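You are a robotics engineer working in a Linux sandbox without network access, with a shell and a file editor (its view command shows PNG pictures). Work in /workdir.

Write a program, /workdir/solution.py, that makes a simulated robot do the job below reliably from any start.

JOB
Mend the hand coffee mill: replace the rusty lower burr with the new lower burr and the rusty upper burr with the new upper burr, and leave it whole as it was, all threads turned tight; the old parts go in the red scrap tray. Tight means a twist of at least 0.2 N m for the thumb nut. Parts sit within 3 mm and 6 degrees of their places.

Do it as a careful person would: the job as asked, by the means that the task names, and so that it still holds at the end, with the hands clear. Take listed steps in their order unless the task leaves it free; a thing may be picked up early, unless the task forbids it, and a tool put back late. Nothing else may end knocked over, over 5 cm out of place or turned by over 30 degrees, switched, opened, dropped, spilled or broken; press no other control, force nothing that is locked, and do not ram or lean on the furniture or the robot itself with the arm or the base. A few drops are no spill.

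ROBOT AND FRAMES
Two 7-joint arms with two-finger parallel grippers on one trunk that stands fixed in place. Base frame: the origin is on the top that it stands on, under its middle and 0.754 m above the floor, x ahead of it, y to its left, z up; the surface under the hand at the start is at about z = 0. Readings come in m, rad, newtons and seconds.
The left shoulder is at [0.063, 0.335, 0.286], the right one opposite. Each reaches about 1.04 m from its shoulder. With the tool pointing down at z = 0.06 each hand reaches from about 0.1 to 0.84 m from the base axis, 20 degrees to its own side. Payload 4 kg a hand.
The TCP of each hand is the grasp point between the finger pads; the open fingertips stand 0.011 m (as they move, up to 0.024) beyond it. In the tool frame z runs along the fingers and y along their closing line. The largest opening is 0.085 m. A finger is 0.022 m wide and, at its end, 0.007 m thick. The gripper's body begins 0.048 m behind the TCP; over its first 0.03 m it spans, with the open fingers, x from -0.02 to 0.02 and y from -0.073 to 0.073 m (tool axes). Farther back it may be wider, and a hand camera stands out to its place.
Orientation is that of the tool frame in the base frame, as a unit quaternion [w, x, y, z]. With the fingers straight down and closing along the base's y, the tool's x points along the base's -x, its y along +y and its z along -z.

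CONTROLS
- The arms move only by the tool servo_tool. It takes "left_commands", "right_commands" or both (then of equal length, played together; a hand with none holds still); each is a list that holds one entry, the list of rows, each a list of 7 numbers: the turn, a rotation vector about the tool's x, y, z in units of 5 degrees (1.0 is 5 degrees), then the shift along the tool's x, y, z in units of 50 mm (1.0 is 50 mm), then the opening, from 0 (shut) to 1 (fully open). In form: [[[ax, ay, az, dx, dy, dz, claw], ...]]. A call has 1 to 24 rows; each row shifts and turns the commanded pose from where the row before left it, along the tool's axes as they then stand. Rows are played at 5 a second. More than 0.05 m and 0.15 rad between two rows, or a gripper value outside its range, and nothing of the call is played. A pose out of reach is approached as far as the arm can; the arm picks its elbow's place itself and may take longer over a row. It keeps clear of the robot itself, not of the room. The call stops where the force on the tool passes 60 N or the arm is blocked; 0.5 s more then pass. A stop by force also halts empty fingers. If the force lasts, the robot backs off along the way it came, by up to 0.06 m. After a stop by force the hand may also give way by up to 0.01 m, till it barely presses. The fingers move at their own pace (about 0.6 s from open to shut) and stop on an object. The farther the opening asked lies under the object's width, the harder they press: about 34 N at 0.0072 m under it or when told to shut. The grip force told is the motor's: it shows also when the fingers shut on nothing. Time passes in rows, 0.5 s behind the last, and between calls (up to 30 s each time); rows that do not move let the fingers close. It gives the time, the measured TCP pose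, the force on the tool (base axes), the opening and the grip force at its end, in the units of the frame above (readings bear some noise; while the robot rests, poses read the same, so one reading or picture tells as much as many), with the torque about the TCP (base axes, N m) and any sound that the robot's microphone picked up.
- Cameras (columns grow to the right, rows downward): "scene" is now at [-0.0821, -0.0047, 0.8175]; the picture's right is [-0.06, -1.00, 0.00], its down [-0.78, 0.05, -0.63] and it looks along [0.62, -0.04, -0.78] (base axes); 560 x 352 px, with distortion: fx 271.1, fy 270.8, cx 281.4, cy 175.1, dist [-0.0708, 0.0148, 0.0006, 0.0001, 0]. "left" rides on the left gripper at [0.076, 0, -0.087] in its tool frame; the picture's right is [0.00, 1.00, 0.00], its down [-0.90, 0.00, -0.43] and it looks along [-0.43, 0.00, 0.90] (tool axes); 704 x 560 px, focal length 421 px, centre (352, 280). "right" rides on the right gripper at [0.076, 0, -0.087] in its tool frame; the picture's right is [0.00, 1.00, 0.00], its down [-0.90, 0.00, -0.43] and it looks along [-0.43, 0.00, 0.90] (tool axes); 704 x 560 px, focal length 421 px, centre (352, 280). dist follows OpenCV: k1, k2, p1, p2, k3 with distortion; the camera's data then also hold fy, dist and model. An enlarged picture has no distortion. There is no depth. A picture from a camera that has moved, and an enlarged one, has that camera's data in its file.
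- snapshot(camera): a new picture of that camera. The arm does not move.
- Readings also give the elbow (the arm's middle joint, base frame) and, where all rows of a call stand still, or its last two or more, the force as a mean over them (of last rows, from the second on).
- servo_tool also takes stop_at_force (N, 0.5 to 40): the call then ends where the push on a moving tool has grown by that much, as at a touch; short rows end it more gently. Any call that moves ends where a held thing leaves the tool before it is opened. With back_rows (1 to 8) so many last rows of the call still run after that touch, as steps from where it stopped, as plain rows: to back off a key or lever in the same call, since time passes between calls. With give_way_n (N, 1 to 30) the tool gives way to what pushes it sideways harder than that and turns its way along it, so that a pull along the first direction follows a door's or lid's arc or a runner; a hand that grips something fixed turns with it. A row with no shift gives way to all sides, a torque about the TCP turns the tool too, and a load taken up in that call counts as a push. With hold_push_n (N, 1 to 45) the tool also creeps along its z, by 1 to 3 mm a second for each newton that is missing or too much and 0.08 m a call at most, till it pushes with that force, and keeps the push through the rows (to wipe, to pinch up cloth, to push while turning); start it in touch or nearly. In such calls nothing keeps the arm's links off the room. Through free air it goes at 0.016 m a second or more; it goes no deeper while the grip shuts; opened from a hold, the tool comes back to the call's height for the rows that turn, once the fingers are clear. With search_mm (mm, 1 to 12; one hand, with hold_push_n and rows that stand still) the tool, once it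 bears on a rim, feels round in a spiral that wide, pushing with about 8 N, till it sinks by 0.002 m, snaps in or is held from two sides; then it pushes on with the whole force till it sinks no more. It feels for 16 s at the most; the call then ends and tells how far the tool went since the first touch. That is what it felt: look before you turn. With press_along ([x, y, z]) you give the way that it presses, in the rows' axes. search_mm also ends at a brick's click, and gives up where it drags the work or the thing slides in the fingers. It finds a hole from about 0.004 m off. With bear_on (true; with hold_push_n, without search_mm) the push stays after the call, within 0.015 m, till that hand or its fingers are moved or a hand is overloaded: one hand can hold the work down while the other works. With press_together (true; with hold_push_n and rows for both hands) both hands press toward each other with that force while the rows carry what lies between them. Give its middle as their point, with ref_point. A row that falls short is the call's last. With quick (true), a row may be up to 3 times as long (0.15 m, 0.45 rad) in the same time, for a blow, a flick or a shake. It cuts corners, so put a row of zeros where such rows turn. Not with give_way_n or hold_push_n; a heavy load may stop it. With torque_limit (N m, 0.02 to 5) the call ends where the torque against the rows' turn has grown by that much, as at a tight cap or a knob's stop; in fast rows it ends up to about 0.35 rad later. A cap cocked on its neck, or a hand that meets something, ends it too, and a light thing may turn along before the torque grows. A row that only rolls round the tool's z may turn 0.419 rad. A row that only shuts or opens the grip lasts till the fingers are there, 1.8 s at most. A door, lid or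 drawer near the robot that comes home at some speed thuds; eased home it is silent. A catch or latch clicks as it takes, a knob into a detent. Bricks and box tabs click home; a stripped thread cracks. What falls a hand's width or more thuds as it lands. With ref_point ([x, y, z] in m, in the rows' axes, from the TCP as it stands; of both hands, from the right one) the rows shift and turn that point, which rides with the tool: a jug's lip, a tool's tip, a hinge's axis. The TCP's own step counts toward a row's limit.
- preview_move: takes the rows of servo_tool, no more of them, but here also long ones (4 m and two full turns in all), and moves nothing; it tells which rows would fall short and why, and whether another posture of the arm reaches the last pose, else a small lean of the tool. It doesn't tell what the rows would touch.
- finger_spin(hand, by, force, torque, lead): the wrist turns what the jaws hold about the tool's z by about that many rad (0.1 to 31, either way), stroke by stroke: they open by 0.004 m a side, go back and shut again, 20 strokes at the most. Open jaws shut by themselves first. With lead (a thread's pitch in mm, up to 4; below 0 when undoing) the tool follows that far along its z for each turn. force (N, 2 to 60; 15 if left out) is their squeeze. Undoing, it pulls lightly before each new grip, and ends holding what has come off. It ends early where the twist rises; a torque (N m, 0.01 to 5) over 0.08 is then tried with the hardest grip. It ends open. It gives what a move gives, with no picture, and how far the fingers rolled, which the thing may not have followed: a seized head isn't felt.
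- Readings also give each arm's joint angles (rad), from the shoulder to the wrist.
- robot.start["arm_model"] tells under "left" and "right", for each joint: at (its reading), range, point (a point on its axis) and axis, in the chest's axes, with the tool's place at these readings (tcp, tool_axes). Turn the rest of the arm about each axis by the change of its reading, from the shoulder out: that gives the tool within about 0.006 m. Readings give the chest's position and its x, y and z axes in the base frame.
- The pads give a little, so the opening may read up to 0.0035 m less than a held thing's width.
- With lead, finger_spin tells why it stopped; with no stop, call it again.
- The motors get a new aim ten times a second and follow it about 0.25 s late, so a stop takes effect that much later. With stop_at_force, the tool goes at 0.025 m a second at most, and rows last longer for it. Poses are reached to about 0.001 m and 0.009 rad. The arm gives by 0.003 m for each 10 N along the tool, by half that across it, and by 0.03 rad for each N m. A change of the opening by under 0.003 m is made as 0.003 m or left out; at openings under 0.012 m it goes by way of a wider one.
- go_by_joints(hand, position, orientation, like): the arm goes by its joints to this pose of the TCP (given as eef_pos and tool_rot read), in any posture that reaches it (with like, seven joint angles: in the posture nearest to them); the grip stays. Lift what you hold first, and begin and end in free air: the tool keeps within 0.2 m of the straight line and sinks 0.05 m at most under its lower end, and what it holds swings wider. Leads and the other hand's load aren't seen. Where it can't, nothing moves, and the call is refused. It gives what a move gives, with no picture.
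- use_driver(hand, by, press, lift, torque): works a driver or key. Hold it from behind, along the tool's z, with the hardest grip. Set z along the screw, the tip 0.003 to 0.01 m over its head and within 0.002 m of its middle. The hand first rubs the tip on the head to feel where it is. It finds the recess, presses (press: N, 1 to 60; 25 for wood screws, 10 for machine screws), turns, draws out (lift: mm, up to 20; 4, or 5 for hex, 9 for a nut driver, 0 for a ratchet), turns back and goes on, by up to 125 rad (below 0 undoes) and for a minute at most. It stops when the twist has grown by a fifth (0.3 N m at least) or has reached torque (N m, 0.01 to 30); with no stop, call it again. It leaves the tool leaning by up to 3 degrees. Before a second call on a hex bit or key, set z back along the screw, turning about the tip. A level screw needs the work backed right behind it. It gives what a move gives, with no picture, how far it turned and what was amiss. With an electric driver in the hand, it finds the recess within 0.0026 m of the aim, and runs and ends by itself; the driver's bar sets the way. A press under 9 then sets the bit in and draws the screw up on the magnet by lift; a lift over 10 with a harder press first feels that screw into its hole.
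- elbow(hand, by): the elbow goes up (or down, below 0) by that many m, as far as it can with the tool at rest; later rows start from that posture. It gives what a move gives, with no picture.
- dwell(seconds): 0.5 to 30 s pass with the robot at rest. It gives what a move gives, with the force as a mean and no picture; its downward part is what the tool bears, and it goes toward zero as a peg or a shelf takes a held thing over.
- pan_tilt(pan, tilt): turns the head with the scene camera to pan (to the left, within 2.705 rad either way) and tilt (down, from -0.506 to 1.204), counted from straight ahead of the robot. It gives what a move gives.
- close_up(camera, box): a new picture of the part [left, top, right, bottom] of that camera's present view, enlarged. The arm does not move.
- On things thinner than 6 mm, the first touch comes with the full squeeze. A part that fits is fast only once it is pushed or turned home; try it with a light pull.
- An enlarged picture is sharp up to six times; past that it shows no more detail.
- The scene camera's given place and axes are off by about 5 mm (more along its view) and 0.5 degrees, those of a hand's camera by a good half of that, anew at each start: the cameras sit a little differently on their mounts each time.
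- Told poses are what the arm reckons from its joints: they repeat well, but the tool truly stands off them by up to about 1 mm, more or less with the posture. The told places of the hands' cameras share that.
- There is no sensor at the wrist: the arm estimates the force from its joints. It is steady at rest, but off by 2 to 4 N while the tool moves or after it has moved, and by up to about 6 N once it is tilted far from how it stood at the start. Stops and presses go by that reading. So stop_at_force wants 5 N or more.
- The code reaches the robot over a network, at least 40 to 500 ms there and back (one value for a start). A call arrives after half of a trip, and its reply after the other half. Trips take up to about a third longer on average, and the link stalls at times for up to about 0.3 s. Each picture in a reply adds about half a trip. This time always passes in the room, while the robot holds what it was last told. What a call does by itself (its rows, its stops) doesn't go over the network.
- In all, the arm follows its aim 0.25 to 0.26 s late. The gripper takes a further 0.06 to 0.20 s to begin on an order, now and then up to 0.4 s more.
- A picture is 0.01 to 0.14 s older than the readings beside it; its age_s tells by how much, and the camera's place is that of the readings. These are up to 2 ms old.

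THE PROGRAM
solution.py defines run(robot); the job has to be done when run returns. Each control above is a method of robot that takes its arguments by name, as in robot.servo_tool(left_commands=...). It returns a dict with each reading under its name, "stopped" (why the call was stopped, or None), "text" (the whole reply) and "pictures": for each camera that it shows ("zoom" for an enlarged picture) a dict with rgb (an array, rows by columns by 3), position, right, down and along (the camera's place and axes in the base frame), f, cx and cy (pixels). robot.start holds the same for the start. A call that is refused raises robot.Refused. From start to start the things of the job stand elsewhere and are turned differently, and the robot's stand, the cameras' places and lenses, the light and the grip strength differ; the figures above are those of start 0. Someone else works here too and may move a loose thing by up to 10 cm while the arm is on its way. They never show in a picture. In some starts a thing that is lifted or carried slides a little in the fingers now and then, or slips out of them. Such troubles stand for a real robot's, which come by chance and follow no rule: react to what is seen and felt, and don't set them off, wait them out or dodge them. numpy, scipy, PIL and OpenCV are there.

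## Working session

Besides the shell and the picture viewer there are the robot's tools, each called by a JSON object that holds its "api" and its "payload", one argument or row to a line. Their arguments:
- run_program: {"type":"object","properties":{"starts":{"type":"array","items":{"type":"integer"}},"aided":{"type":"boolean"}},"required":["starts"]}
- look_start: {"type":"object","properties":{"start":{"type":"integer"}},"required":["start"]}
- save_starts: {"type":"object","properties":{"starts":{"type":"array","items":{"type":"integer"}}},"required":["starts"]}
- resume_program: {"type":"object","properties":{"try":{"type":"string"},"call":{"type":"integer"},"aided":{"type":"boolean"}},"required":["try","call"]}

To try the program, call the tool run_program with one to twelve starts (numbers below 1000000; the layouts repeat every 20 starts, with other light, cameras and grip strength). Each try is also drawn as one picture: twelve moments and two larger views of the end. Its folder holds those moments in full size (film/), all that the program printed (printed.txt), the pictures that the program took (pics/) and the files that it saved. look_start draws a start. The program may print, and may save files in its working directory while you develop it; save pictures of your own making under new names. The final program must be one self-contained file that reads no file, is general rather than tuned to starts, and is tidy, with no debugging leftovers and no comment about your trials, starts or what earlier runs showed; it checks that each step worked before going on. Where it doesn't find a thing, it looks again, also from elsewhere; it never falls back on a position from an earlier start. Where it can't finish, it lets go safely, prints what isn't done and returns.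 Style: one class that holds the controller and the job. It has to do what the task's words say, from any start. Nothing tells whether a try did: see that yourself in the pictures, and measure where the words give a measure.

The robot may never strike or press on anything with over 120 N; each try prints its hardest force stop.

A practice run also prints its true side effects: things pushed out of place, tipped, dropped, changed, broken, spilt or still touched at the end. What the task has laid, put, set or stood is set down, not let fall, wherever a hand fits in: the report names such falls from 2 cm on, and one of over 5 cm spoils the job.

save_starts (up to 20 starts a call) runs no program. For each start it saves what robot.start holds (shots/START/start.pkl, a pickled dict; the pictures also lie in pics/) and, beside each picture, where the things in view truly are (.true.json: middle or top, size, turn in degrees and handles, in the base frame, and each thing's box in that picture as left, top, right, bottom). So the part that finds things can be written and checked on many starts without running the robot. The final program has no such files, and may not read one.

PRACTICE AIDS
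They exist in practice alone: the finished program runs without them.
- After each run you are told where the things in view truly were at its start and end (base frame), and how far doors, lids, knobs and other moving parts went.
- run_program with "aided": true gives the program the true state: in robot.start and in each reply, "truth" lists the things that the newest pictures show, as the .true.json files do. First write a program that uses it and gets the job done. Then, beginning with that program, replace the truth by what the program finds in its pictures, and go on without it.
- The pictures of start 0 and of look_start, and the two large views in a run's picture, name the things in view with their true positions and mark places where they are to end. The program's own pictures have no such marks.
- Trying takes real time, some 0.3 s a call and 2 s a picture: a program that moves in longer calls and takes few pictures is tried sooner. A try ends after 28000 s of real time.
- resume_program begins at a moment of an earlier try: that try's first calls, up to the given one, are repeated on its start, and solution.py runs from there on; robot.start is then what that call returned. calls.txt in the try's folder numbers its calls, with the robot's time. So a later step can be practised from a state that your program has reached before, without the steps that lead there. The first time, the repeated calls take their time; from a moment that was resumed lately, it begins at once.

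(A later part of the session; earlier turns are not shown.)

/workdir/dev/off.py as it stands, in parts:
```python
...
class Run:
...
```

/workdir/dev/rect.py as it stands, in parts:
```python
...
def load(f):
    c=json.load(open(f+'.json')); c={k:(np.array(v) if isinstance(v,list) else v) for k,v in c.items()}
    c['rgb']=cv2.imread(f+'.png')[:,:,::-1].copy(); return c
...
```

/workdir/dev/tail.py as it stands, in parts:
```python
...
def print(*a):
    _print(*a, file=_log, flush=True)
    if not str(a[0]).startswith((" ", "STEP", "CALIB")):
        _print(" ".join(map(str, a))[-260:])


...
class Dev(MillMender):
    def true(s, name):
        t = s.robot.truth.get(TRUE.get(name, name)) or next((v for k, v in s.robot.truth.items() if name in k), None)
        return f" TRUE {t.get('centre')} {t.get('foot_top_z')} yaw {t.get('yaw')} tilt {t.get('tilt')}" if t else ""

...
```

```bash
cd /workdir && sed -n 800,1100p dev/core.py; echo ------; cat dev/tail.py; echo -----; cat dev/mk.sh; echo ----; cat dev/ed.py; echo ----; cat dev/lg.sh; echo; echo ---; cat dev/off.py; echo ---; cat dev/arm.py; ls dev runs
```

```text
    def carrying(self, pose):
        """The tool pose that brings the held part into that pose."""
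        return pose @ inv(self.held.pose)

    def stand_off(self, pose):
        """The pose from which the camera sees a destination past the held part."""
        tool = self.carrying(pose @ shift(-SHAPES[self.held.name].back))
        return shift(z=self.safe_height() - tool[2, 3]) @ tool

    # -------------------------------------------------------------- handling

    def close_in(self, hand, name):
        """Bring the open fingers down round a part."""
        grip = self.best_grip(hand, name)
        drop = (self.hover(hand, name) - grip)[2, 3] - 0.015
        self.travel(hand, shift(z=drop) @ grip)
        self.feel(hand, (grip - self.aim[hand])[2, 3], [drop - 0.008])
        if (self.tool(hand) - grip)[2, 3] > 0.004:
            raise RuntimeError(f"the fingers met something above the {name}")
        return grip

    def grip(self, hand, name):
        self.fingers(hand, 0.0)
        if abs(self.width(hand) - SHAPES[name].width) > 0.003:
            raise RuntimeError(f"the fingers did not close on the {name}")

    def take(self, hand, name):
        grip = self.close_in(hand, name)
        if self.place[name] == "mill" and name == "thumb nut":
            self.unscrew(hand)
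            grip = self.tool(hand)
        else:
            self.grip(hand, name)
        x, _, z = (inv(self.tool(hand)) @ grip)[:3, 3]
        pose = shift(x, 0, z) @ inv(SHAPES[name].grip)
        self.held = SimpleNamespace(hand=hand, name=name, pose=pose)
        self.place[name] = "hand"
        self.follow_held(hand)
        self.lift(hand)

    def lift(self, hand):
        """Raise the held part off the bench, or up and off the shaft."""
        name = self.held.name
        on_shaft = self.off_axis(self.pose[name]) < 0.015
        rise = SHAFT_TOP + 0.008 - self.pose[name][2, 3] if on_shaft else 0.03
        if rise > 0 and not self.feel(hand, rise, force=16):
            self.let_go(hand)
            raise RuntimeError(f"the {name} caught on something")

    def let_go(self, hand, room=None):
        kind = SHAPES[self.held.name]
        self.note_release()
        self.fingers(hand, kind.opening if room is None else self.width(hand) + room)

    def measure_hold(self, hand):
        """See how the part really sits in the fingers."""
        name = self.held.name
        view = self.close_up(hand, self.bulk(name))
        view.load = None
        for slide, lean in ((0.002, 1.5), (0.008, 10.0)):
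            pose, support = self.fit([view], SHAPES[name], self.pose[name], slide, slide / 2, lean)
            if support > 0.55:
                self.held.pose = inv(view.tool) @ pose
                self.pose[name] = pose
                return

    def lower(self, hand, level, ledges=()):
        """Lower the held part until it bears; tell whether it got down to the level."""
        name = self.held.name
        height = self.pose[name][2, 3]
        self.feel(hand, level - 0.003 - height, [z - height for z in (level, *ledges)], force=6)
        return self.pose[name][2, 3] < level + 0.004

    def set_down(self, hand, pose, room=None):
        self.travel(hand, shift(z=0.05) @ self.carrying(pose))
        if not self.lower(hand, pose[2, 3]):
            raise RuntimeError(f"something is in the way of the {self.held.name}")
        self.let_go(hand, room)
        self.move(hand, shift(z=0.04) @ self.aim[hand])

    def thread_on(self, hand, pose):
        """Lower the held part over the shaft onto its seat, feeling for the way where it catches.

        Just before the fit gets close, the arm's sideways error is made up for.
        """
        name = self.held.name
        self.travel(hand, shift(z=SHAFT_TOP + 0.014 - pose[2, 3]) @ self.carrying(pose))
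        entry = SHAFT_TOP + 0.005 if SHAPES[name].snug else pose[2, 3] + 0.014
        if self.feel(hand, entry - self.pose[name][2, 3]):
            self.move(hand, shift(*(pose - self.pose[name])[:2, 3], -0.001) @ self.aim[hand])
        for _ in range(4):
            if self.lower(hand, pose[2, 3], (SHAFT_TOP, SHAFT_SHOULDER, pose[2, 3] + 0.008)):
                self.let_go(hand)
                return
            down = self.aim[hand][:3, :3].T @ -UP
            self.play(hand, [self.aim[hand]] * 3,
                      hold_push_n=6, search_mm=4, press_along=down.tolist())
            self.aim[hand] = self.tool(hand)
        raise RuntimeError(f"the {name} did not go onto its seat")

    def put(self, hand, name, goal):
        def lookout():
            return self.stand_off(self.destination(hand, name, goal))
        if goal == "bench":
            self.travel(hand, lookout())
            self.review(self.snapshot(hand))
        else:
            self.find(hand, "tray" if goal == "tray" else self.landmark(), lookout)
        self.measure_hold(hand)
        pose = self.destination(hand, name, goal)
        if goal == "mill":
            self.thread_on(hand, pose)
        else:
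            self.set_down(hand, pose, room=0.005 if goal == "tray" else None)

    # --------------------------------------------------------- the thumb nut

    def stroke(self, hand, start, end, **options):
        """Take a new grip on the nut at one heading and turn it to the other."""
        self.fingers(hand, NUT.opening)
        self.roll(hand, self.heading(hand, self.aim[hand]) - start)
        self.grip(hand, "thumb nut")
        free = self.roll(hand, start - end, THREAD_PITCH, **options)
        self.nut_gap += THREAD_PITCH * (self.heading(hand, self.tool(hand)) - start) / 360
        self.nut_gap = float(np.clip(self.nut_gap, 0, THREAD_LENGTH))
        return free

    def unscrew(self, hand):
        """Undo the nut until a light pull lifts it."""
        for _ in range(12):
            self.stroke(hand, *STROKE)
            before = self.aim[hand]
            if self.nut_gap == THREAD_LENGTH:
                if self.feel(hand, 0.006, [0.003]):
                    return
                self.move(hand, before)
        raise RuntimeError("the thumb nut does not come off")

    def twist(self, hand):
        """Turn the nut on in small steps and let go; give the twist that it bore."""
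        heading = max(self.heading(hand, self.aim[hand]), STROKE[0] + 45)
        self.stroke(hand, heading, heading - 3)
        borne = []
        while len(borne) < 14 and np.mean([0, 0, *borne][-3:]) < TWIST_WANTED:
            self.roll(hand, 3)
            borne.append(self.reading[hand + "_wrist_torque"][2])
        self.fingers(hand, NUT.opening)
        return np.mean(borne[-3:]) - self.reading[hand + "_wrist_torque"][2]

    def tighten(self, hand):
        """Screw the nut down its thread and turn it tight."""
        self.close_in(hand, "thumb nut")
        for _ in range(10):
            stopped = not self.stroke(hand, *STROKE[::-1], torque_limit=0.3)
            if (stopped or not self.nut_gap) and self.twist(hand) > TWIST_NEEDED:
                return
        raise RuntimeError("the thumb nut does not get tight")

    # --------------------------------------------------------------- the job

    def crank_askew(self):
        return wrap(yaw_of(self.pose["crank"]) - self.crank_yaw)

    def misfit(self, name):
        """How far a part on the mill is from where it should be put, as a share of the tolerance."""
        askew = self.crank_askew() + self.crank_drag if name == "crank" else 0
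        return max(self.off_axis(self.pose[name]) / PLACE_TOLERANCE, abs(askew) / YAW_TOLERANCE)

    def back_off(self, hand):
        """After a mishap, take the hand straight up from whatever it was doing."""
        if self.held:
            self.lift(hand)
            return
        if self.opening[hand] == 0 and self.width(hand) > 0.002:
            self.fingers(hand, self.width(hand) + 0.01)
        self.feel(hand, 0.04, force=16)

    def bring(self, hand, name, goal):
        """Tell whether a part is seen on the mill, in the tray or on the bench; else take it there."""
        if not self.held:
            self.stand_by(OTHER[hand])
            if hand == "left" and "tray" not in self.pose:
                self.search(hand, "tray")
            self.opening[hand] = SHAPES[name].opening
            self.find(hand, name, lambda: self.hover(hand, name))
            strictness = min(0.9, 0.35 + 0.15 * self.attempt)
            if self.place[name] == goal and (goal != "mill" or self.misfit(name) < strictness):
                return True
            self.take(hand, name)
        self.put(hand, name, goal)
        return False

    def fasten(self, hand):
        """Tighten the thumb nut, and see how far that has dragged the crank along."""
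        if not self.bring(hand, "thumb nut", "mill"):
            return False
        self.tighten(hand)
        self.measure_crank(hand)
        return True

    def withdraw(self):
        """Put down what is still held and take the hands clear."""
        if self.held:
            self.put(self.held.hand, self.held.name, "bench")
        for hand in (self.busy, OTHER[self.busy]):
            self.stand_by(hand)
        return True

    def persist(self, action, *details):
        """Repeat an action until it tells that it is done, backing off after each mishap."""
        for self.attempt in range(ATTEMPTS):
            try:
                if self.mishap:
                    self.mishap = False
                    self.back_off(self.busy)
                if action(*details):
                    return True
            except (RuntimeError, self.robot.Refused) as error:
                self.mishap = True
                print(f"Mishap: {error}.")
        return False

    def mend(self):
        moves = [(f"bring the {name} to the {goal}", self.bring, hand, name, goal)
                 for hand, name, goal in STEPS]
        fastening = ("tighten the thumb nut", self.fasten, "right")
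        plan = [("find the mill and the new burrs", self.survey), *moves, fastening]
        resets = 0
        while plan and resets < 3 and self.persist(*plan[0][1:]):
            del plan[0]
            if not plan and abs(self.crank_askew()) > 0.8 * YAW_TOLERANCE:
                self.crank_drag += self.crank_askew()
                plan, resets = [moves[0], *moves[-2:], fastening], resets + 1
        undone = [step[0] for step in plan]
        if not self.persist(self.withdraw):
            undone.append("take the hands clear")
        print(f"Not done: {'; '.join(undone)}." if undone else "The mill is mended.")


def run(robot):
    MillMender(robot).mend()
------


# ======================= development logging =======================
import time as _time, traceback as _tb, pickle as _pk, sys as _sys
np.set_printoptions(precision=1, suppress=True, linewidth=250)


_print, _log = print, open("log.txt", "w")


def print(*a):
    _print(*a, file=_log, flush=True)
    if not str(a[0]).startswith((" ", "STEP", "CALIB")):
        _print(" ".join(map(str, a))[-260:])


class Proxy:
    def __init__(s, r):
        s.r, s.start, s.Refused, s.n, s.truth, s.t0 = r, r.start, r.Refused, 0, {}, _time.time()

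    def __getattr__(s, k):
        def call(**kw):
            o = getattr(s.r, k)(**kw); s.n += 1
            if k in ("snapshot", "close_up"):
                s.truth = {t["name"]: t for t in o.get("truth") or []}
            if k == "dwell":
                print(f"  [{s.n}] dwell F", o["right_contact_force"], "T", o["right_wrist_torque"])
            return o
        return call


TRUE = {"base": "coffee mill base", "housing": "burr housing", "hopper": "bean hopper", "crank": "mill crank", "tray": "red scrap tray"}


def P(p):
    return f"{p[:3, 3] * 1000} lean {lean_of(p):.1f} yaw {yaw_of(p):.1f}"


class Dev(MillMender):
    def true(s, name):
        t = s.robot.truth.get(TRUE.get(name, name)) or next((v for k, v in s.robot.truth.items() if name in k), None)
        return f" TRUE {t.get('centre')} {t.get('foot_top_z')} yaw {t.get('yaw')} tilt {t.get('tilt')}" if t else ""

    def play(s, hand, poses, **o):
        try:
            return super().play(hand, poses, **o)
        finally:
            s.log(hand, poses[-1])

    def swing(s, hand, goal):
        try:
            return super().swing(hand, goal)
        finally:
            s.log(hand, goal)

    def log(s, hand, goal):
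        l, t = s.reading, s.tool(hand)
        f = _sys._getframe(2)
        print(f"  [{s.robot.n}] t{l.get('time')} rt{int(_time.time() - s.robot.t0)} {hand[0]} {f.f_back.f_code.co_name}.{f.f_code.co_name}", t[:3, 3] * 1000, f"h{s.heading(hand, t):.1f}", "e", (t - goal)[:3, 3] * 1000,
              turn_of(t @ inv(goal)), "F", l[hand + "_contact_force"], "Tz", l[hand + "_wrist_torque"][2], "w", l[hand + "_gripper_width"], "j", np.array(l[hand + "_joint angles"]), "el", np.array(l[hand + "_elbow"]) * 100,
              [x[:150] for x in l["text"].split("\n") if not x.startswith(("left_", "right_", "chest", "head", "time", "left j", "right j"))] or "")

    def view_of(s, hand, picture):
        v = super().view_of(hand, picture)
        v.n = s.robot.n
        VIEWS[v.n] = {k: x for k, x in vars(v).items() if k != "image"}
        VIEWS[v.n]["truth"] = s.robot.truth
        return v

    def fit(s, views, kind, guess, *a, **k):
        pose, sup = super().fit(views, kind, guess, *a, **k)
        name = next((n for n, x in SHAPES.items() if x is kind), "board")
        FITS.append(([v.n for v in views], name, guess.copy(), a, k, pose.copy(), sup, dict(s.camera_error), views[0].load is None))
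        if name != "board":
            extra = f" col {s.coloured(views[0], kind, pose):.2f}" + (f" teeth {s.teeth(views[0], pose):.4f}" if "burr" in name else "")
            print(f" FIT [{views[0].n}] {name} sup {sup:.2f}{extra} {P(pose)} moved {(pose - guess)[:3, 3] * 1000}" + s.true(name))
        return pose, sup

    def best_turned(s, views, kind, *a):
        n = len(FITS); p = super().best_turned(views, kind, *a)
        print(" TURNED", FITS[-1][1], P(p), sorted({(round(f[6], 2), round(yaw_of(f[5]))) for f in FITS[n:]})[::-1][:5])
        return p

    def calibrate(s, hand, *a):
        super().calibrate(hand, *a)
        e = s.camera_error[hand]
        print("CALIB", hand, e[:3, 3] * 1000, np.round(turn_of(e), 2).tolist(), "mill", P(s.pose["base"]), s.true("hopper"))

    def twist(s, hand):
        r = super().twist(hand)
        if "truth" in s.robot.start:
            s.snapshot(hand)
        print("TWIST", round(r, 2), "gap", round(s.nut_gap * 1000, 2), s.true("thumb nut"), s.true("crank"))
        return r

    def misfit(s, name):
        r = super().misfit(name)
        print(" MISFIT", name, round(r, 2), "axis", P(s.pose["base"]))
        return r

    def persist(s, action, *a):
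        print("STEP", action.__name__, a, "call", s.robot.n, "cpu", round(_time.process_time()))
        STATES[s.robot.n] = _pk.dumps({k: v for k, v in vars(s).items() if k not in ("robot", "reading", "first_view", "last_view")})
        return super().persist(action, *a)


VIEWS, FITS, STATES = {}, [], {}


def run(robot):
    m = Dev(Proxy(robot))
    try:
        MODE
    except Exception:
        print("ABORT", _tb.format_exc())
    _pk.dump((VIEWS, FITS, STATES), open("log.pkl", "wb"))
-----
#!/bin/bash
# mk.sh 'statement'
cd /workdir; python3 - "$1" <<'X'
import sys
open('solution.py','w').write(open('dev/core.py').read()+open('dev/tail.py').read().replace('MODE',sys.argv[1]))
X
python3 -m py_compile solution.py; python3 -m pyflakes dev/core.py 2>/dev/null
----
class Ed:
    def __init__(s,f='/workdir/dev/core.py'): s.f=f; s.s=open(f).read()
    def rep(s,old,new):
        assert s.s.count(old)==1,(s.s.count(old),old)
        s.s=s.s.replace(old,new)
    def between(s,x,y,new):
        assert s.s.count(x)==1,(s.s.count(x),x)
        i=s.s.index(x); j=s.s.index(y,i); s.s=s.s[:i]+new+s.s[j:]
    def save(s): open(s.f,'w').write(s.s)
----
#!/bin/bash
# lg.sh run from to : compact log between call numbers
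python3 - "$@" <<'X'
import sys,re
a,b=int(sys.argv[2]),int(sys.argv[3]); n=0
for l in open(f'/workdir/runs/{sys.argv[1]}/log.txt'):
    m=re.search(r'\[(\d+)\]',l)
    if m: n=int(m.group(1))
    if a<=n<=b:
        l=re.sub(r' j \[.*?\] el \[.*?\]','',l); l=re.sub(r' rt\d+','',l); l=re.sub(r' +',' ',l).replace('[ ','[').replace(', ',',')
        l=re.sub(r'stopped in row (\d+) \(\w+ hand\): ',r'STOP\1 ',l); l=re.sub(r'; the commanded.*','',l).replace('the force on the tool changed by as much as was asked','force')
        print(l.strip()[:230])
X

---
import sys,json,pickle,time
sys.path.insert(0,'/workdir/dev')
from core import *
import core
from rect import load
np.set_printoptions(precision=2,suppress=True,linewidth=200)
class Fake:
    start=pickle.load(open('/workdir/shots/0/start.pkl','rb'))
    class Refused(Exception): pass
m=MillMender(Fake())
MOUNT={}
for h in SIDE:
    v=m.view_of(h,Fake.start['pictures'][h]); MOUNT[h]=inv(v.tool)@v.told
def V(f,h,w=0.085):
    c=load(f) if isinstance(f,str) else f
    v=m.view_of(h,c); v.tool=v.told@inv(MOUNT[h]); v.opening=w; v.rgb=c['rgb']; return v
def draw(v,items,txt=''):
    im=(255*(v.rgb/255)**0.7).astype(np.uint8)[:,:,::-1].copy()
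    for kind,pose in items:
        P=apply(pose,kind.edges[:,0]); F=kind.edges[:,2]@pose[:3,:3].T
        ok=m.in_sight(v,P)&(((m.camera(v)[:3,3]-P)*F).sum(1)>0.005)
        for p in m.project(v,P[ok]): cv2.circle(im,(int(p[0]*8),int(p[1]*8)),14,(0,255,0),-1,cv2.LINE_AA,3)
    cv2.putText(im,txt,(5,25),0,0.8,(0,0,255),2)
    return im
def sheet(ims,n,sc,out='/tmp/a.png'):
    ims=[cv2.resize(i,(int(704*sc),int(560*sc)),interpolation=cv2.INTER_AREA) for i in ims]
    ims+=[ims[0]*0]*(-len(ims)%n)
    cv2.imwrite(out,np.vstack([np.hstack(ims[i:i+n]) for i in range(0,len(ims),n)]))
import glob,os
class Run:
    def __init__(s,d):
        s.d='/workdir/runs/'+d; s.views,s.fits,s.states=pickle.load(open(s.d+'/log.pkl','rb'))
        fs=sorted(f[:-4] for f in glob.glob(s.d+'/pics/*.png') if not os.path.basename(f).startswith('000'))
        s.file=dict(zip(sorted(k for k in s.views if k),fs))
    def view(s,n):
        c=load(s.file[n]); v=m.view_of('left',c); vars(v).update(s.views[n]); v.rgb=c['rgb']
        f=[f for f in s.fits if max(f[0])>=n]; m.camera_error=dict((f[0] if f else s.fits[-1])[7])
        return v
    def show(s,ns,n=5,sc=0.55):
        ims=[]
        for k in ns:
            v=s.view(k); F=[f for f in s.fits if f[0]==[k]]
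            if F:
                f=max(F,key=lambda f:f[6])
                if f[8]: v.load=None
                ims.append(draw(v,[(SHAPES.get(f[1],CRANK),f[5])],f'{k} {f[1]} {f[6]:.2f}'))
            else: ims.append(draw(v,[],str(k)))
        sheet(ims,n,sc); return ims
---
from off import *
from scipy.optimize import least_squares
AM=Fake.start['arm_model']
def fk(h,q):
    a=AM[h]; T=shift(z=0.2858); pts=[]
    for i in range(7):
        p=np.array(a['point'][i]); pts.append(apply(T,p))
        T=T@shift(*p)@turn(*np.degrees(q[i]-a['at'][i])*np.array(a['axis'][i]))@shift(*-p)
    E=shift(*a['tcp']); E[:3,:3]=np.array(a['tool_axes']).T
    return T@E,np.array(pts)
def like(h,G):
    s=SIDE[h]; az=np.arctan2(G[1,3]-0.335*s,G[0,3]-0.063)
    return np.array([-s*az,0.4,0,1.5,0,1.2,-s*(np.radians(m.heading(h,G))-az)])
def ik(h,G):
    q0=like(h,G); R=np.array(AM[h]['range'])
    def f(q):
        T,_=fk(h,q); return np.r_[(T-G)[:3,3]*300,np.radians(turn_of(T@inv(G)))*100,q-q0]
    r=least_squares(f,np.clip(q0,R[:,0]+.01,R[:,1]-.01),bounds=(R[:,0],R[:,1])); return r.x
if __name__=='__main__':
  for mx,my in((.505,.02),(.555,-.03),(.555,.02)):
    T=lambda x,y,z,h,t: shift(x,y,z)@attitude(h,t)
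    for h,seq in (('right',[T(.45,-.37,.36,60,25),T(mx,my,.31,70,0),T(mx-.1,my-.11,.31,70,0),T(mx,my+.02,.31,-90,0),T(mx-.1,my-.26,.31,-90,0),T(.45,-.37,.36,60,25),T(mx+.15,my-.23,.31,0,50),T(mx-.05,my-.14,.31,70,50),T(mx,my,.31,70,50),T(mx+.05,my-.35,.31,-90,30),T(mx-.05,my-.14,.31,70,50),T(mx-.045,my-.27,.31,70,50),T(mx,my,.31,70,50),T(mx-.1,my-.26,.31,-90,0)]),
      ('left',[T(.45,.37,.36,-60,25),T(mx-.04,my,.31,-90,0),T(mx-.14,my+.15,.31,-90,0),T(mx,my,.31,-90,50),T(mx-.1,my+.43,.35,-90,50),T(mx,my,.31,-90,50),T(mx+.04,my+.4,.31,-90,37)])):
        Q=[ik(h,G) for G in seq]
        for a,b,G in zip(Q,Q[1:],seq[1:]):
            z=[fk(h,a+k*(b-a))[0][2,3] for k in np.linspace(0,1,15)]
            if (mx,my)!=(.555,-.03) or h=='left': print(h[0],G[:3,3],round(m.heading(h,G)),b,'el',fk(h,b)[1][3],'sag %.0f'%(1000*(min(z[0],z[-1])-min(z))))
dev:
arm.py
base.py
core.py
core_012.py
core_old.py
ed.py
lg.sh
mk.sh
mont.py
off.py
rect.py
tail.py

runs:
002_start0
003_start0
004_start0
005_start0
006_start0
007_start0
008_start0
010_start0
010_start1
010_start14
010_start19
011_start0
011_start1
011_start19
012_start0
012_start1
012_start14
012_start19
013_start10
013_start11
013_start12
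013_start16
013_start2
013_start3
013_start4
013_start5
013_start6
013_start7
013_start8
013_start9
```

```bash
cd /workdir && tail -n 80 solution.py
```

```text
import numpy as np
def run(robot):
    def rows(deg, claw, n=1, **k):
        return robot.servo_tool(right_commands=[[[0,0,deg/5,0,0,0,claw]]*n], **k)
    def truth():
        t={x["name"]:x for x in robot.snapshot(camera="right")["truth"]}
        return [(k[:5],t[k]["yaw"]) for k in ("thumb nut","mill crank","coffee mill base") if k in t]
    def tz(r): return r["right_wrist_torque"][2]
    def extra(r): return [x[:150] for x in r["text"].split("\n") if not x.startswith(("left", "right", "chest", "head", "time"))]
    OPEN=0.5
    rows(-20,OPEN,4)
    print("start",truth(),tz(rows(0,0)))
    print("undo",[tz(rows(-1,0)) for _ in range(10)],truth())
    print("undo",[tz(rows(-2,0)) for _ in range(5)],truth())
    print("undo",[tz(rows(-4,0)) for _ in range(5)],truth())
    for _ in range(10):
        print("do",[tz(rows(1.25,0)) for _ in range(4)],truth())
    print("open",tz(rows(0,OPEN)),truth())
    rows(0,0); rows(-20,0,3); rows(0,OPEN); print("undone",truth())
    for t in (0.1,0.2,0.3,0.4,0.5):
        r=robot.finger_spin(hand="right",by=2.0,torque=t,lead=1.25,force=30)
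        print("spin",t,extra(r),truth(),r["time"])
    for _ in range(2):
        rows(-20,OPEN,3); rows(0,0); r=rows(20,0,3); print("fast",tz(r),extra(r),tz(rows(0,OPEN)),truth())
```

{"api": "resume_program", "payload": {
  "try": "013_start12",
  "call": 387,
  "aided": true
}}

```text
start 12: the program ran to its end; ended at 924 s after 102 calls; force stops 0; side effects: none; picture: runs/014_start12/film.png
truly, at the start (base frame, m): new lower burr middle [0.622, -0.18, 0.013], turned 97.0 degrees; new upper burr middle [0.545, -0.25, 0.023], turned 90.0 degrees; burr housing middle [0.505, 0.02, 0.139], turned 90.0 degrees; bean hopper middle [0.505, 0.02, 0.191], turned 90.0 degrees; mill crank middle [0.505, 0.064, 0.246], turned 90.0 degrees; thumb nut middle [0.505, 0.02, 0.247], turned 90.0 degrees; rusty upper burr middle [0.505, 0.02, 0.14], turned 90.0 degrees; mill scrap top [0.545, 0.275, 0.016], turned 90.0 degrees; coffee mill leaflet middle [0.175, 0.02, 0.133], turned 90.0 degrees; coffee mill base middle [0.508, 0.02, 0.131], turned 90.0 degrees; red scrap tray middle [0.545, 0.275, 0.025], turned 90.0 degrees; oak work board middle [0.48, 0.02, 0.006], turned 90.0 degrees
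truly, at the end (base frame, m): new lower burr middle [0.506, 0.02, 0.123], turned 101.0 degrees; new upper burr middle [0.505, 0.021, 0.14], turned 91.0 degrees; burr housing middle [0.505, 0.019, 0.139], turned 90.0 degrees; bean hopper middle [0.505, 0.019, 0.191], turned 91.0 degrees; mill crank middle [0.503, 0.063, 0.246], turned 92.0 degrees; thumb nut middle [0.505, 0.02, 0.247], turned 69.0 degrees; rusty lower burr middle [0.546, 0.308, 0.023], turned 91.0 degrees; rusty upper burr middle [0.546, 0.24, 0.027], turned 90.0 degrees; mill scrap top [0.546, 0.276, 0.016], turned 90.0 degrees; coffee mill base middle [0.508, 0.02, 0.131], turned 90.0 degrees; oak work board middle [0.48, 0.02, 0.006], turned 90.0 degrees; red scrap tray middle [0.546, 0.276, 0.025], turned 90.0 degrees; coffee mill leaflet middle [0.175, 0.02, 0.133], turned 90.0 degrees
start [('thumb', 74.0), ('mill ', 93.0), ('coffe', 90.0)] -0.04
undo [-0.27, -0.29, -0.31, -0.31, -0.3, -0.32, -0.26, -0.25, -0.24, -0.19] [('thumb', 77.0), ('mill ', 93.0), ('coffe', 90.0)]
undo [-0.36, -0.26, -0.2, -0.12, -0.32] [('thumb', 79.0), ('mill ', 93.0), ('coffe', 90.0)]
undo [-0.22, -0.09, 0.01, -0.07, -0.07] [('thumb', 100.0), ('mill ', 93.0), ('coffe', 90.0)]
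do [0.05, 0.05, 0.12, 0.0] [('thumb', 95.0), ('mill ', 93.0), ('coffe', 90.0)]
do [0.03, 0.04, 0.05, 0.1] [('thumb', 90.0), ('mill ', 93.0), ('coffe', 90.0)]
do [0.17, 0.1, 0.14, 0.2] [('thumb', 85.0), ('mill ', 93.0), ('coffe', 90.0)]
do [0.23, 0.27, 0.2, 0.22] [('thumb', 81.0), ('mill ', 93.0), ('coffe', 90.0)]
do [0.19, 0.31, 0.44, 0.39] [('thumb', 76.0), ('mill ', 93.0), ('coffe', 90.0)]
do [0.33, 0.38, 0.43, 0.49] [('thumb', 74.0), ('mill ', 93.0), ('coffe', 90.0)]
do [0.38, 0.47, 0.45, 0.46] [('thumb', 73.0), ('mill ', 93.0), ('coffe', 90.0)]
do [0.44, 0.42, 0.39, 0.34] [('thumb', 71.0), ('mill ', 93.0), ('coffe', 90.0)]
do [0.27, 0.31, 0.25, 0.26] [('thumb', 70.0), ('mill ', 92.0), ('coffe', 90.0)]
do [0.22, 0.17, 0.11, 0.15] [('thumb', 70.0), ('mill ', 92.0), ('coffe', 90.0)]
open -0.04 [('thumb', 70.0), ('mill ', 92.0), ('coffe', 90.0)]
undone [('thumb', 109.0), ('mill ', 93.0), ('coffe', 90.0)]
spin 0.1 ['fingers rolled: 0.192', 'strokes: 2', 'stopped: the twist at the wrist rose to the torque asked for'] [('thumb', 88.0), ('mill ', 92.0), ('coffe', 90.0)] 861.2
spin 0.2 ['fingers rolled: 0.035', 'strokes: 2', 'stopped: the twist at the wrist rose to the torque asked for'] [('thumb', 83.0), ('mill ', 92.0), ('coffe', 90.0)] 873.0
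spin 0.3 ['fingers rolled: 0.017', 'strokes: 2', 'stopped: the twist at the wrist rose to the torque asked for'] [('thumb', 80.0), ('mill ', 92.0), ('coffe', 90.0)] 885.2
spin 0.4 ['fingers rolled: 0.017', 'strokes: 2', 'stopped: the twist at the wrist rose to the torque asked for'] [('thumb', 75.0), ('mill ', 92.0), ('coffe', 90.0)] 897.4
spin 0.5 ['fingers rolled: 0.506', 'strokes: 2', 'stopped: the twist at the wrist rose to the torque asked for'] [('thumb', 72.0), ('mill ', 92.0), ('coffe', 90.0)] 912.2
fast 0.44 [] 0.03 [('thumb', 70.0), ('mill ', 92.0), ('coffe', 90.0)]
fast 0.54 [] 0.05 [('thumb', 69.0), ('mill ', 92.0), ('coffe', 90.0)]
```

```bash
cd /workdir && for s in 2 5 6 7 8 9 10 11 12 16; do echo "== $s"; grep -a "TWIST\|FIT.*thumb nut" runs/013_start$s/log.txt | tail -n 7 | sed 's/moved.*TRUE/TRUE/' | cut -c1-200; done; cat runs/014_start12/calls.txt | tail -n 22 | cut -c1-200
```

```text
== 2
 FIT [325] thumb nut sup 0.74 col 1.00 [554.4 -29.5 281.7] lean 0.1 yaw 70.3 TRUE [0.555, -0.029, 0.292] [0.283, 0.301] yaw 32.0 tilt 0
 FIT [332] thumb nut sup 0.78 col 1.00 [554.6 -29.8 242.5] lean 0.0 yaw 70.2 TRUE [0.555, -0.03, 0.252] [0.243, 0.261] yaw 39.0 tilt 0
 MISFIT thumb nut 0.05 axis [554.7 -29.7  12. ] lean 0.0 yaw -0.0
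 FIT [334] thumb nut sup 0.78 col 1.00 [554.7 -29.6 242.5] lean 0.0 yaw 70.2 TRUE [0.555, -0.03, 0.252] [0.243, 0.261] yaw 39.0 tilt 0
 MISFIT thumb nut 0.01 axis [554.7 -29.6  12. ] lean 0.0 yaw -0.0
TWIST -0.07 gap 1.43  TRUE [0.555, -0.03, 0.248] [0.239, 0.257] yaw 50.0 tilt 0  TRUE [0.553, 0.014, 0.244] [0.22, 0.269] yaw 92.0 tilt 3
TWIST 0.43 gap 0.32  TRUE [0.555, -0.03, 0.247] [0.238, 0.256] yaw 77.0 tilt 0  TRUE [0.554, 0.013, 0.246] [0.224, 0.268] yaw 92.0 tilt 0
== 5
 FIT [301] thumb nut sup 0.74 col 1.00 [ 434.6 -141.6   11.7] lean 0.0 yaw 69.9 TRUE [0.435, -0.142, 0.021] [0.012, 0.03] yaw 31.0 tilt 0
 FIT [309] thumb nut sup 0.72 col 1.00 [552.8 -31.3 281.1] lean 0.4 yaw 70.0 TRUE [0.555, -0.03, 0.292] [0.282, 0.301] yaw 31.0 tilt 0
 FIT [316] thumb nut sup 0.77 col 1.00 [554.  -30.3 242.7] lean 0.0 yaw 69.9 TRUE [0.555, -0.03, 0.252] [0.243, 0.261] yaw 32.0 tilt 0
 MISFIT thumb nut 0.02 axis [554.  -30.2  12. ] lean 0.0 yaw -0.0
 FIT [318] thumb nut sup 0.78 col 1.00 [554.  -30.1 242.7] lean 0.0 yaw 69.9 TRUE [0.555, -0.03, 0.252] [0.243, 0.261] yaw 32.0 tilt 0
 MISFIT thumb nut 0.01 axis [554.  -30.1  12. ] lean 0.0 yaw -0.0
TWIST 0.51 gap 0.11  TRUE [0.555, -0.03, 0.247] [0.238, 0.256] yaw 70.0 tilt 0  TRUE [0.553, 0.013, 0.246] [0.224, 0.268] yaw 93.0 tilt 0
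== 6
 FIT [615] thumb nut sup 0.73 col 1.00 [ 435.9 -137.9   11.5] lean 0.0 yaw 70.2 TRUE [0.436, -0.137, 0.021] [0.012, 0.03] yaw 160.0 tilt 0
 FIT [623] thumb nut sup 0.75 col 1.00 [555.8 -29.7 281.8] lean 0.4 yaw 69.9 TRUE [0.556, -0.028, 0.292] [0.283, 0.301] yaw 160.0 tilt 1
 FIT [632] thumb nut sup 0.78 col 1.00 [555.9 -30.  242.5] lean 0.0 yaw 69.8 TRUE [0.556, -0.029, 0.252] [0.243, 0.261] yaw 160.0 tilt 0
 MISFIT thumb nut 0.06 axis [555.8 -29.8  12. ] lean 0.0 yaw -0.0
 FIT [634] thumb nut sup 0.77 col 1.00 [556.2 -29.7 242.6] lean 0.0 yaw 69.8 TRUE [0.556, -0.029, 0.252] [0.243, 0.261] yaw 160.0 tilt 0
 MISFIT thumb nut 0.03 axis [556.1 -29.7  12. ] lean 0.0 yaw -0.0
TWIST 0.4 gap 0.13  TRUE [0.556, -0.029, 0.247] [0.238, 0.256] yaw -165.0 tilt 0  TRUE [0.545, 0.012, 0.246] [0.224, 0.268] yaw 105.0 tilt 0
== 7
 FIT [548] thumb nut sup 0.75 col 1.00 [ 434.9 -138.2   11.6] lean 0.0 yaw 70.0 TRUE [0.435, -0.138, 0.021] [0.012, 0.03] yaw -21.0 tilt 0
 FIT [556] thumb nut sup 0.75 col 1.00 [555.5 -30.6 281.6] lean 0.3 yaw 70.0 TRUE [0.556, -0.029, 0.292] [0.283, 0.301] yaw -21.0 tilt 0
 FIT [565] thumb nut sup 0.78 col 1.00 [555.5 -30.  242.6] lean 0.0 yaw 70.0 TRUE [0.556, -0.03, 0.252] [0.243, 0.261] yaw -21.0 tilt 0
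 MISFIT thumb nut 0.05 axis [555.5 -29.9  12. ] lean 0.0 yaw -0.0
 FIT [567] thumb nut sup 0.78 col 1.00 [555.4 -30.1 242.6] lean 0.0 yaw 70.0 TRUE [0.556, -0.03, 0.252] [0.243, 0.261] yaw -21.0 tilt 0
 MISFIT thumb nut 0.01 axis [555.4 -30.   12. ] lean 0.0 yaw -0.0
TWIST 0.41 gap 0.13  TRUE [0.556, -0.03, 0.247] [0.238, 0.256] yaw 18.0 tilt 0  TRUE [0.552, 0.013, 0.246] [0.224, 0.268] yaw 95.0 tilt 0
== 8
 FIT [303] thumb nut sup 0.74 col 1.00 [434.2 -91.9  11.5] lean 0.0 yaw 70.0 TRUE [0.435, -0.091, 0.021] [0.012, 0.03] yaw 31.0 tilt 0
 FIT [311] thumb nut sup 0.72 col 1.00 [554.2  18.9 281.6] lean 0.3 yaw 69.8 TRUE [0.555, 0.02, 0.292] [0.283, 0.301] yaw 32.0 tilt 0
 FIT [318] thumb nut sup 0.77 col 1.00 [554.6  19.3 242.5] lean 0.0 yaw 69.8 TRUE [0.555, 0.02, 0.252] [0.243, 0.261] yaw 31.0 tilt 0
 MISFIT thumb nut 0.01 axis [554.5  19.3  12. ] lean 0.0 yaw -0.0
 FIT [319] thumb nut sup 0.77 col 1.00 [554.6  19.4 242.7] lean 0.0 yaw 69.8 TRUE [0.555, 0.02, 0.252] [0.243, 0.261] yaw 31.0 tilt 0
 MISFIT thumb nut 0.01 axis [554.5  19.4  12. ] lean 0.0 yaw -0.0
TWIST 0.39 gap 0.08  TRUE [0.555, 0.02, 0.247] [0.238, 0.256] yaw 65.0 tilt 0  TRUE [0.553, 0.063, 0.246] [0.224, 0.268] yaw 92.0 tilt 0
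== 9
 FIT [345] thumb nut sup 0.78 col 1.00 [553.4 -29.6 242.5] lean 0.0 yaw 70.0 TRUE [0.555, -0.03, 0.252] [0.243, 0.261] yaw 33.0 tilt 0
 MISFIT thumb nut 0.05 axis [553.5 -29.5  12. ] lean 0.0 yaw -0.0
 FIT [347] thumb nut sup 0.77 col 1.00 [553.4 -29.6 242.5] lean 0.0 yaw 70.0 TRUE [0.555, -0.03, 0.252] [0.243, 0.261] yaw 33.0 tilt 0
 MISFIT thumb nut 0.01 axis [553.4 -29.6  12. ] lean 0.0 yaw -0.0
TWIST -0.04 gap 3.39  TRUE [0.555, -0.03, 0.25] [0.241, 0.259] yaw -111.0 tilt 0  TRUE [0.553, 0.014, 0.244] [0.22, 0.269] yaw 92.0 tilt 3
TWIST 0.23 gap 0.28  TRUE [0.555, -0.03, 0.247] [0.238, 0.256] yaw 71.0 tilt 0  TRUE [0.553, 0.013, 0.246] [0.224, 0.268] yaw 92.0 tilt 0
TWIST 0.55 gap 0.27  TRUE [0.555, -0.03, 0.247] [0.238, 0.256] yaw 67.0 tilt 0  TRUE [0.554, 0.014, 0.246] [0.224, 0.268] yaw 92.0 tilt 0
== 10
 FIT [304] thumb nut sup 0.73 col 1.00 [ 434.8 -141.    11.4] lean 0.0 yaw 70.0 TRUE [0.435, -0.14, 0.021] [0.012, 0.03] yaw 31.0 tilt 0
 FIT [312] thumb nut sup 0.74 col 1.00 [554.3 -31.9 281.4] lean 0.6 yaw 69.9 TRUE [0.555, -0.03, 0.292] [0.283, 0.301] yaw 31.0 tilt 0
 FIT [319] thumb nut sup 0.76 col 1.00 [554.9 -31.3 242.6] lean 0.0 yaw 69.9 TRUE [0.555, -0.03, 0.252] [0.243, 0.261] yaw 31.0 tilt 0
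 MISFIT thumb nut 0.03 axis [555.  -31.3  12. ] lean 0.0 yaw -0.0
 FIT [321] thumb nut sup 0.77 col 1.00 [554.9 -31.3 242.5] lean 0.0 yaw 69.9 TRUE [0.555, -0.03, 0.252] [0.243, 0.261] yaw 31.0 tilt 0
 MISFIT thumb nut 0.01 axis [554.9 -31.3  12. ] lean 0.0 yaw -0.0
TWIST 0.43 gap 0.15  TRUE [0.555, -0.03, 0.247] [0.238, 0.256] yaw 74.0 tilt 0  TRUE [0.553, 0.013, 0.246] [0.224, 0.268] yaw 92.0 tilt 0
== 11
 FIT [322] thumb nut sup 0.78 col 1.00 [555.4 -30.6 242.5] lean 0.0 yaw 69.6 TRUE [0.555, -0.03, 0.252] [0.243, 0.261] yaw 36.0 tilt 0
 MISFIT thumb nut 0.03 axis [555.4 -30.6  12. ] lean 0.0 yaw -0.0
 FIT [324] thumb nut sup 0.78 col 1.00 [555.4 -30.7 242.5] lean 0.0 yaw 69.6 TRUE [0.555, -0.03, 0.252] [0.243, 0.261] yaw 36.0 tilt 0
 MISFIT thumb nut 0.01 axis [555.4 -30.7  12. ] lean 0.0 yaw -0.0
TWIST 0.02 gap 2.28  TRUE [0.555, -0.03, 0.249] [0.24, 0.258] yaw -66.0 tilt 0  TRUE [0.553, 0.014, 0.244] [0.22, 0.269] yaw 92.0 tilt 3
TWIST 0.05 gap 2.22  TRUE [0.555, -0.03, 0.249] [0.24, 0.258] yaw -127.0 tilt 0  TRUE [0.553, 0.014, 0.244] [0.22, 0.269] yaw 92.0 tilt 3
TWIST 0.34 gap 0.43  TRUE [0.555, -0.03, 0.247] [0.238, 0.256] yaw 80.0 tilt 0  TRUE [0.553, 0.013, 0.246] [0.224, 0.268] yaw 92.0 tilt 0
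== 12
 FIT [337] thumb nut sup 0.77 col 1.00 [385.5 -89.6  11.5] lean 0.0 yaw 70.2 TRUE [0.386, -0.089, 0.021] [0.012, 0.03] yaw 32.0 tilt 0
 FIT [345] thumb nut sup 0.74 col 1.00 [504.4  19.1 281.7] lean 0.5 yaw 70.0 TRUE [0.505, 0.02, 0.293] [0.284, 0.302] yaw 32.0 tilt 0
 FIT [352] thumb nut sup 0.77 col 1.00 [505.   20.2 242.4] lean 0.0 yaw 70.0 TRUE [0.505, 0.02, 0.252] [0.243, 0.261] yaw 33.0 tilt 0
 MISFIT thumb nut 0.01 axis [504.9  20.2  12. ] lean 0.0 yaw -0.0
 FIT [354] thumb nut sup 0.77 col 1.00 [505.   20.4 242.5] lean 0.0 yaw 70.0 TRUE [0.505, 0.02, 0.252] [0.243, 0.261] yaw 33.0 tilt 0
 MISFIT thumb nut 0.01 axis [505.   20.3  12. ] lean 0.0 yaw -0.0
TWIST 0.39 gap 0.16  TRUE [0.505, 0.02, 0.247] [0.238, 0.256] yaw 74.0 tilt 0  TRUE [0.503, 0.063, 0.246] [0.224, 0.268] yaw 93.0 tilt 0
== 16
 FIT [331] thumb nut sup 0.76 col 1.00 [ 468.5 -109.9   11.3] lean 0.0 yaw 0.0 TRUE [0.467, -0.109, 0.021] [0.012, 0.03] yaw 56.0 tilt 0
 FIT [339] thumb nut sup 0.72 col 1.00 [504.7  19.4 281.2] lean 0.3 yaw 70.1 TRUE [0.505, 0.02, 0.292] [0.282, 0.301] yaw -139.0 tilt 1
 FIT [346] thumb nut sup 0.78 col 1.00 [504.7  20.9 242.4] lean 0.0 yaw 70.1 TRUE [0.505, 0.02, 0.252] [0.243, 0.261] yaw -139.0 tilt 0
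 MISFIT thumb nut 0.05 axis [504.8  20.8  12. ] lean 0.0 yaw -0.0
 FIT [348] thumb nut sup 0.77 col 1.00 [504.6  20.8 242.5] lean 0.0 yaw 70.1 TRUE [0.505, 0.02, 0.252] [0.243, 0.261] yaw -139.0 tilt 0
 MISFIT thumb nut 0.01 axis [504.6  20.8  12. ] lean 0.0 yaw -0.0
TWIST 0.5 gap 0.14  TRUE [0.505, 0.02, 0.247] [0.238, 0.256] yaw -102.0 tilt 0  TRUE [0.504, 0.063, 0.246] [0.224, 0.268] yaw 92.0 tilt 0
468 848.6 s servo_tool
469 848.8 s snapshot
470 861.2 s finger_spin
471 861.4 s snapshot
472 873.0 s finger_spin
473 873.2 s snapshot
474 885.2 s finger_spin
475 885.4 s snapshot
476 897.4 s finger_spin
477 897.6 s snapshot
478 912.2 s finger_spin
479 912.4 s snapshot
480 914.1 s servo_tool
481 915.2 s servo_tool
482 916.6 s servo_tool
483 917.9 s servo_tool
484 918.0 s snapshot
485 919.7 s servo_tool
486 921.0 s servo_tool
487 922.4 s servo_tool
488 923.4 s servo_tool
489 923.6 s snapshot
```

```bash
cd /workdir/dev && python3 - <<'X'
from off import *
r=Run('013_start3')
ks=sorted(r.views)
for k in ks[-25:]:
    t=r.views[k]['truth'].get('mill crank')
    print(k, t and (t['centre'],t.get('tilt')))
print(r.views[ks[-1]]['truth'])
X
ls /workdir/shots/0/pics; python3 -c "
import json;d=json.load(open('/workdir/shots/1/pics/000_scene.true.json'));print(json.dumps(d)[:3500])"
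```

```text
262 ([0.434, -0.266, 0.033], 2)
266 ([0.434, -0.266, 0.033], 2)
274 ([0.434, -0.266, 0.033], 2)
275 ([0.434, -0.266, 0.033], 2)
276 ([0.434, -0.266, 0.033], 2)
280 ([0.434, -0.266, 0.033], 2)
287 ([0.434, -0.266, 0.033], 2)
288 ([0.434, -0.266, 0.033], 2)
296 ([0.434, -0.266, 0.033], 2)
303 ([0.434, -0.266, 0.033], 2)
311 ([0.339, -0.28, 0.013], 76)
312 ([0.339, -0.28, 0.013], 76)
313 ([0.339, -0.28, 0.013], 76)
314 ([0.339, -0.28, 0.013], 76)
315 ([0.339, -0.28, 0.013], 76)
316 ([0.339, -0.28, 0.013], 76)
321 ([0.339, -0.28, 0.013], 76)
322 ([0.339, -0.28, 0.013], 76)
327 ([0.339, -0.28, 0.013], 76)
332 ([0.339, -0.28, 0.013], 76)
337 ([0.339, -0.279, 0.013], 76)
342 ([0.339, -0.279, 0.013], 76)
347 ([0.34, -0.279, 0.013], 76)
352 ([0.34, -0.279, 0.013], 76)
357 ([0.341, -0.279, 0.013], 76)
{'new lower burr': {'name': 'new lower burr', 'centre': [0.556, -0.03, 0.123], 'size': [0.054, 0.054, 0.013], 'yaw': -71.0, 'tilt': 0, 'foot_top_z': [0.116, 0.129]}, 'new upper burr': {'name': 'new upper burr', 'centre': [0.555, -0.029, 0.14], 'size': [0.054, 0.054, 0.022], 'yaw': 91.0, 'tilt': 0, 'foot_top_z': [0.129, 0.151]}, 'burr housing': {'name': 'burr housing', 'centre': [0.556, -0.03, 0.139], 'size': [0.078, 0.078, 0.07], 'yaw': 90.0, 'tilt': 0, 'foot_top_z': [0.104, 0.174]}, 'bean hopper': {'name': 'bean hopper', 'centre': [0.556, -0.03, 0.191], 'size': [0.09, 0.09, 0.054], 'yaw': 25.0, 'tilt': 0, 'foot_top_z': [0.164, 0.218]}, 'mill crank': {'name': 'mill crank', 'centre': [0.341, -0.279, 0.013], 'size': [0.105, 0.026, 0.044], 'yaw': 94.0, 'tilt': 76, 'foot_top_z': [-0.007, 0.032]}, 'thumb nut': {'name': 'thumb nut', 'centre': [0.434, -0.14, 0.021], 'size': [0.028, 0.028, 0.018], 'yaw': 31.0, 'tilt': 0, 'foot_top_z': [0.012, 0.03]}, 'rusty lower burr': {'name':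 'rusty lower burr', 'centre': [0.595, 0.261, 0.023], 'size': [0.054, 0.054, 0.013], 'yaw': 90.0, 'tilt': 0, 'foot_top_z': [0.016, 0.029]}, 'rusty upper burr': {'name': 'rusty upper burr', 'centre': [0.595, 0.192, 0.027], 'size': [0.054, 0.054, 0.022], 'yaw': 90.0, 'tilt': 0, 'foot_top_z': [0.016, 0.038]}, 'mill scrap': {'name': 'mill scrap', 'top': [0.595, 0.226, 0.016], 'size': [0.144, 0.084], 'yaw': 90.0}, 'icing tip': {'name': 'icing tip', 'centre': [0.18, -0.33, 0.019], 'size': [0.027, 0.027, 0.038], 'yaw': 99.0, 'tilt': 0, 'foot_top_z': [0.0, 0.038]}, 'coffee mill leaflet': {'name': 'coffee mill leaflet', 'centre': [0.224, -0.03, 0.133], 'size': [0.42, 0.193, 0.265], 'yaw': 90.0, 'tilt': 0, 'foot_top_z': [0.0, 0.265]}, 'oak work board': {'name': 'oak work board', 'centre': [0.53, -0.03, 0.006], 'size': [0.68, 0.24, 0.012], 'yaw': 90.0, 'tilt': 0, 'foot_top_z': [0.0, 0.012]}, 'coffee mill base': {'name': 'coffee mill base', 'centre': [0.558, -0.03, 0.131], 'size': [0.15, 0.155, 0.238], 'yaw': 90.0, 'tilt': 0, 'foot_top_z': [0.012, 0.25]}, 'red scrap tray': {'name': 'red scrap tray', 'centre': [0.595, 0.226, 0.025], 'size': [0.15, 0.09, 0.026], 'yaw': 90.0, 'tilt': 0, 'foot_top_z': [0.012, 0.038]}}
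000_left.json
000_left.png
000_left.true.json
000_right.json
000_right.png
000_right.true.json
000_scene.json
000_scene.png
000_scene.true.json
{"time_s": 0.0, "things": [{"name": "new lower burr", "centre": [0.674, -0.278, 0.013], "size": [0.054, 0.054, 0.013], "yaw": -77.0, "tilt": 14, "foot_top_z": [-0.001, 0.027], "box": [334, 175, 349, 186]}, {"name": "new upper burr", "centre": [0.595, -0.3, 0.023], "size": [0.054, 0.054, 0.022], "yaw": 90.0, "tilt": 0, "foot_top_z": [0.012, 0.034], "box": [345, 187, 360, 201]}, {"name": "burr housing", "centre": [0.555, -0.03, 0.139], "size": [0.078, 0.078, 0.07], "yaw": 90.0, "tilt": 0, "foot_top_z": [0.104, 0.174], "box": [269, 174, 293, 199]}, {"name": "bean hopper", "centre": [0.555, -0.03, 0.191], "size": [0.09, 0.09, 0.054], "yaw": 90.0, "tilt": 0, "foot_top_z": [0.164, 0.218], "box": [267, 156, 295, 181]}, {"name": "mill crank", "centre": [0.555, 0.014, 0.246], "size": [0.105, 0.026, 0.044], "yaw": 90.0, "tilt": 0, "foot_top_z": [0.224, 0.268], "box": [248, 152, 284, 166]}, {"name": "thumb nut", "centre": [0.555, -0.03, 0.247], "size": [0.028, 0.028, 0.018], "yaw": 90.0, "tilt": 0, "foot_top_z": [0.238, 0.256], "box": [276, 153, 286, 163]}, {"name": "mill scrap", "top": [0.595, 0.225, 0.016], "size": [0.144, 0.084], "yaw": 90.0}, {"name": "coffee mill leaflet", "centre": [0.225, -0.03, 0.133], "size": [0.42, 0.193, 0.265], "yaw": 90.0, "tilt": 0, "foot_top_z": [0.0, 0.265], "box": [186, 263, 389, 338]}, {"name": "coffee mill base", "centre": [0.558, -0.03, 0.131], "size": [0.15, 0.155, 0.238], "yaw": 90.0, "tilt": 0, "foot_top_z": [0.012, 0.25], "box": [260, 166, 303, 224]}, {"name": "oak work board", "centre": [0.53, -0.03, 0.006], "size": [0.68, 0.24, 0.012], "yaw": 90.0, "tilt": 0, "foot_top_z": [0.0, 0.012], "box": [179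, 185, 384, 246]}]}
```

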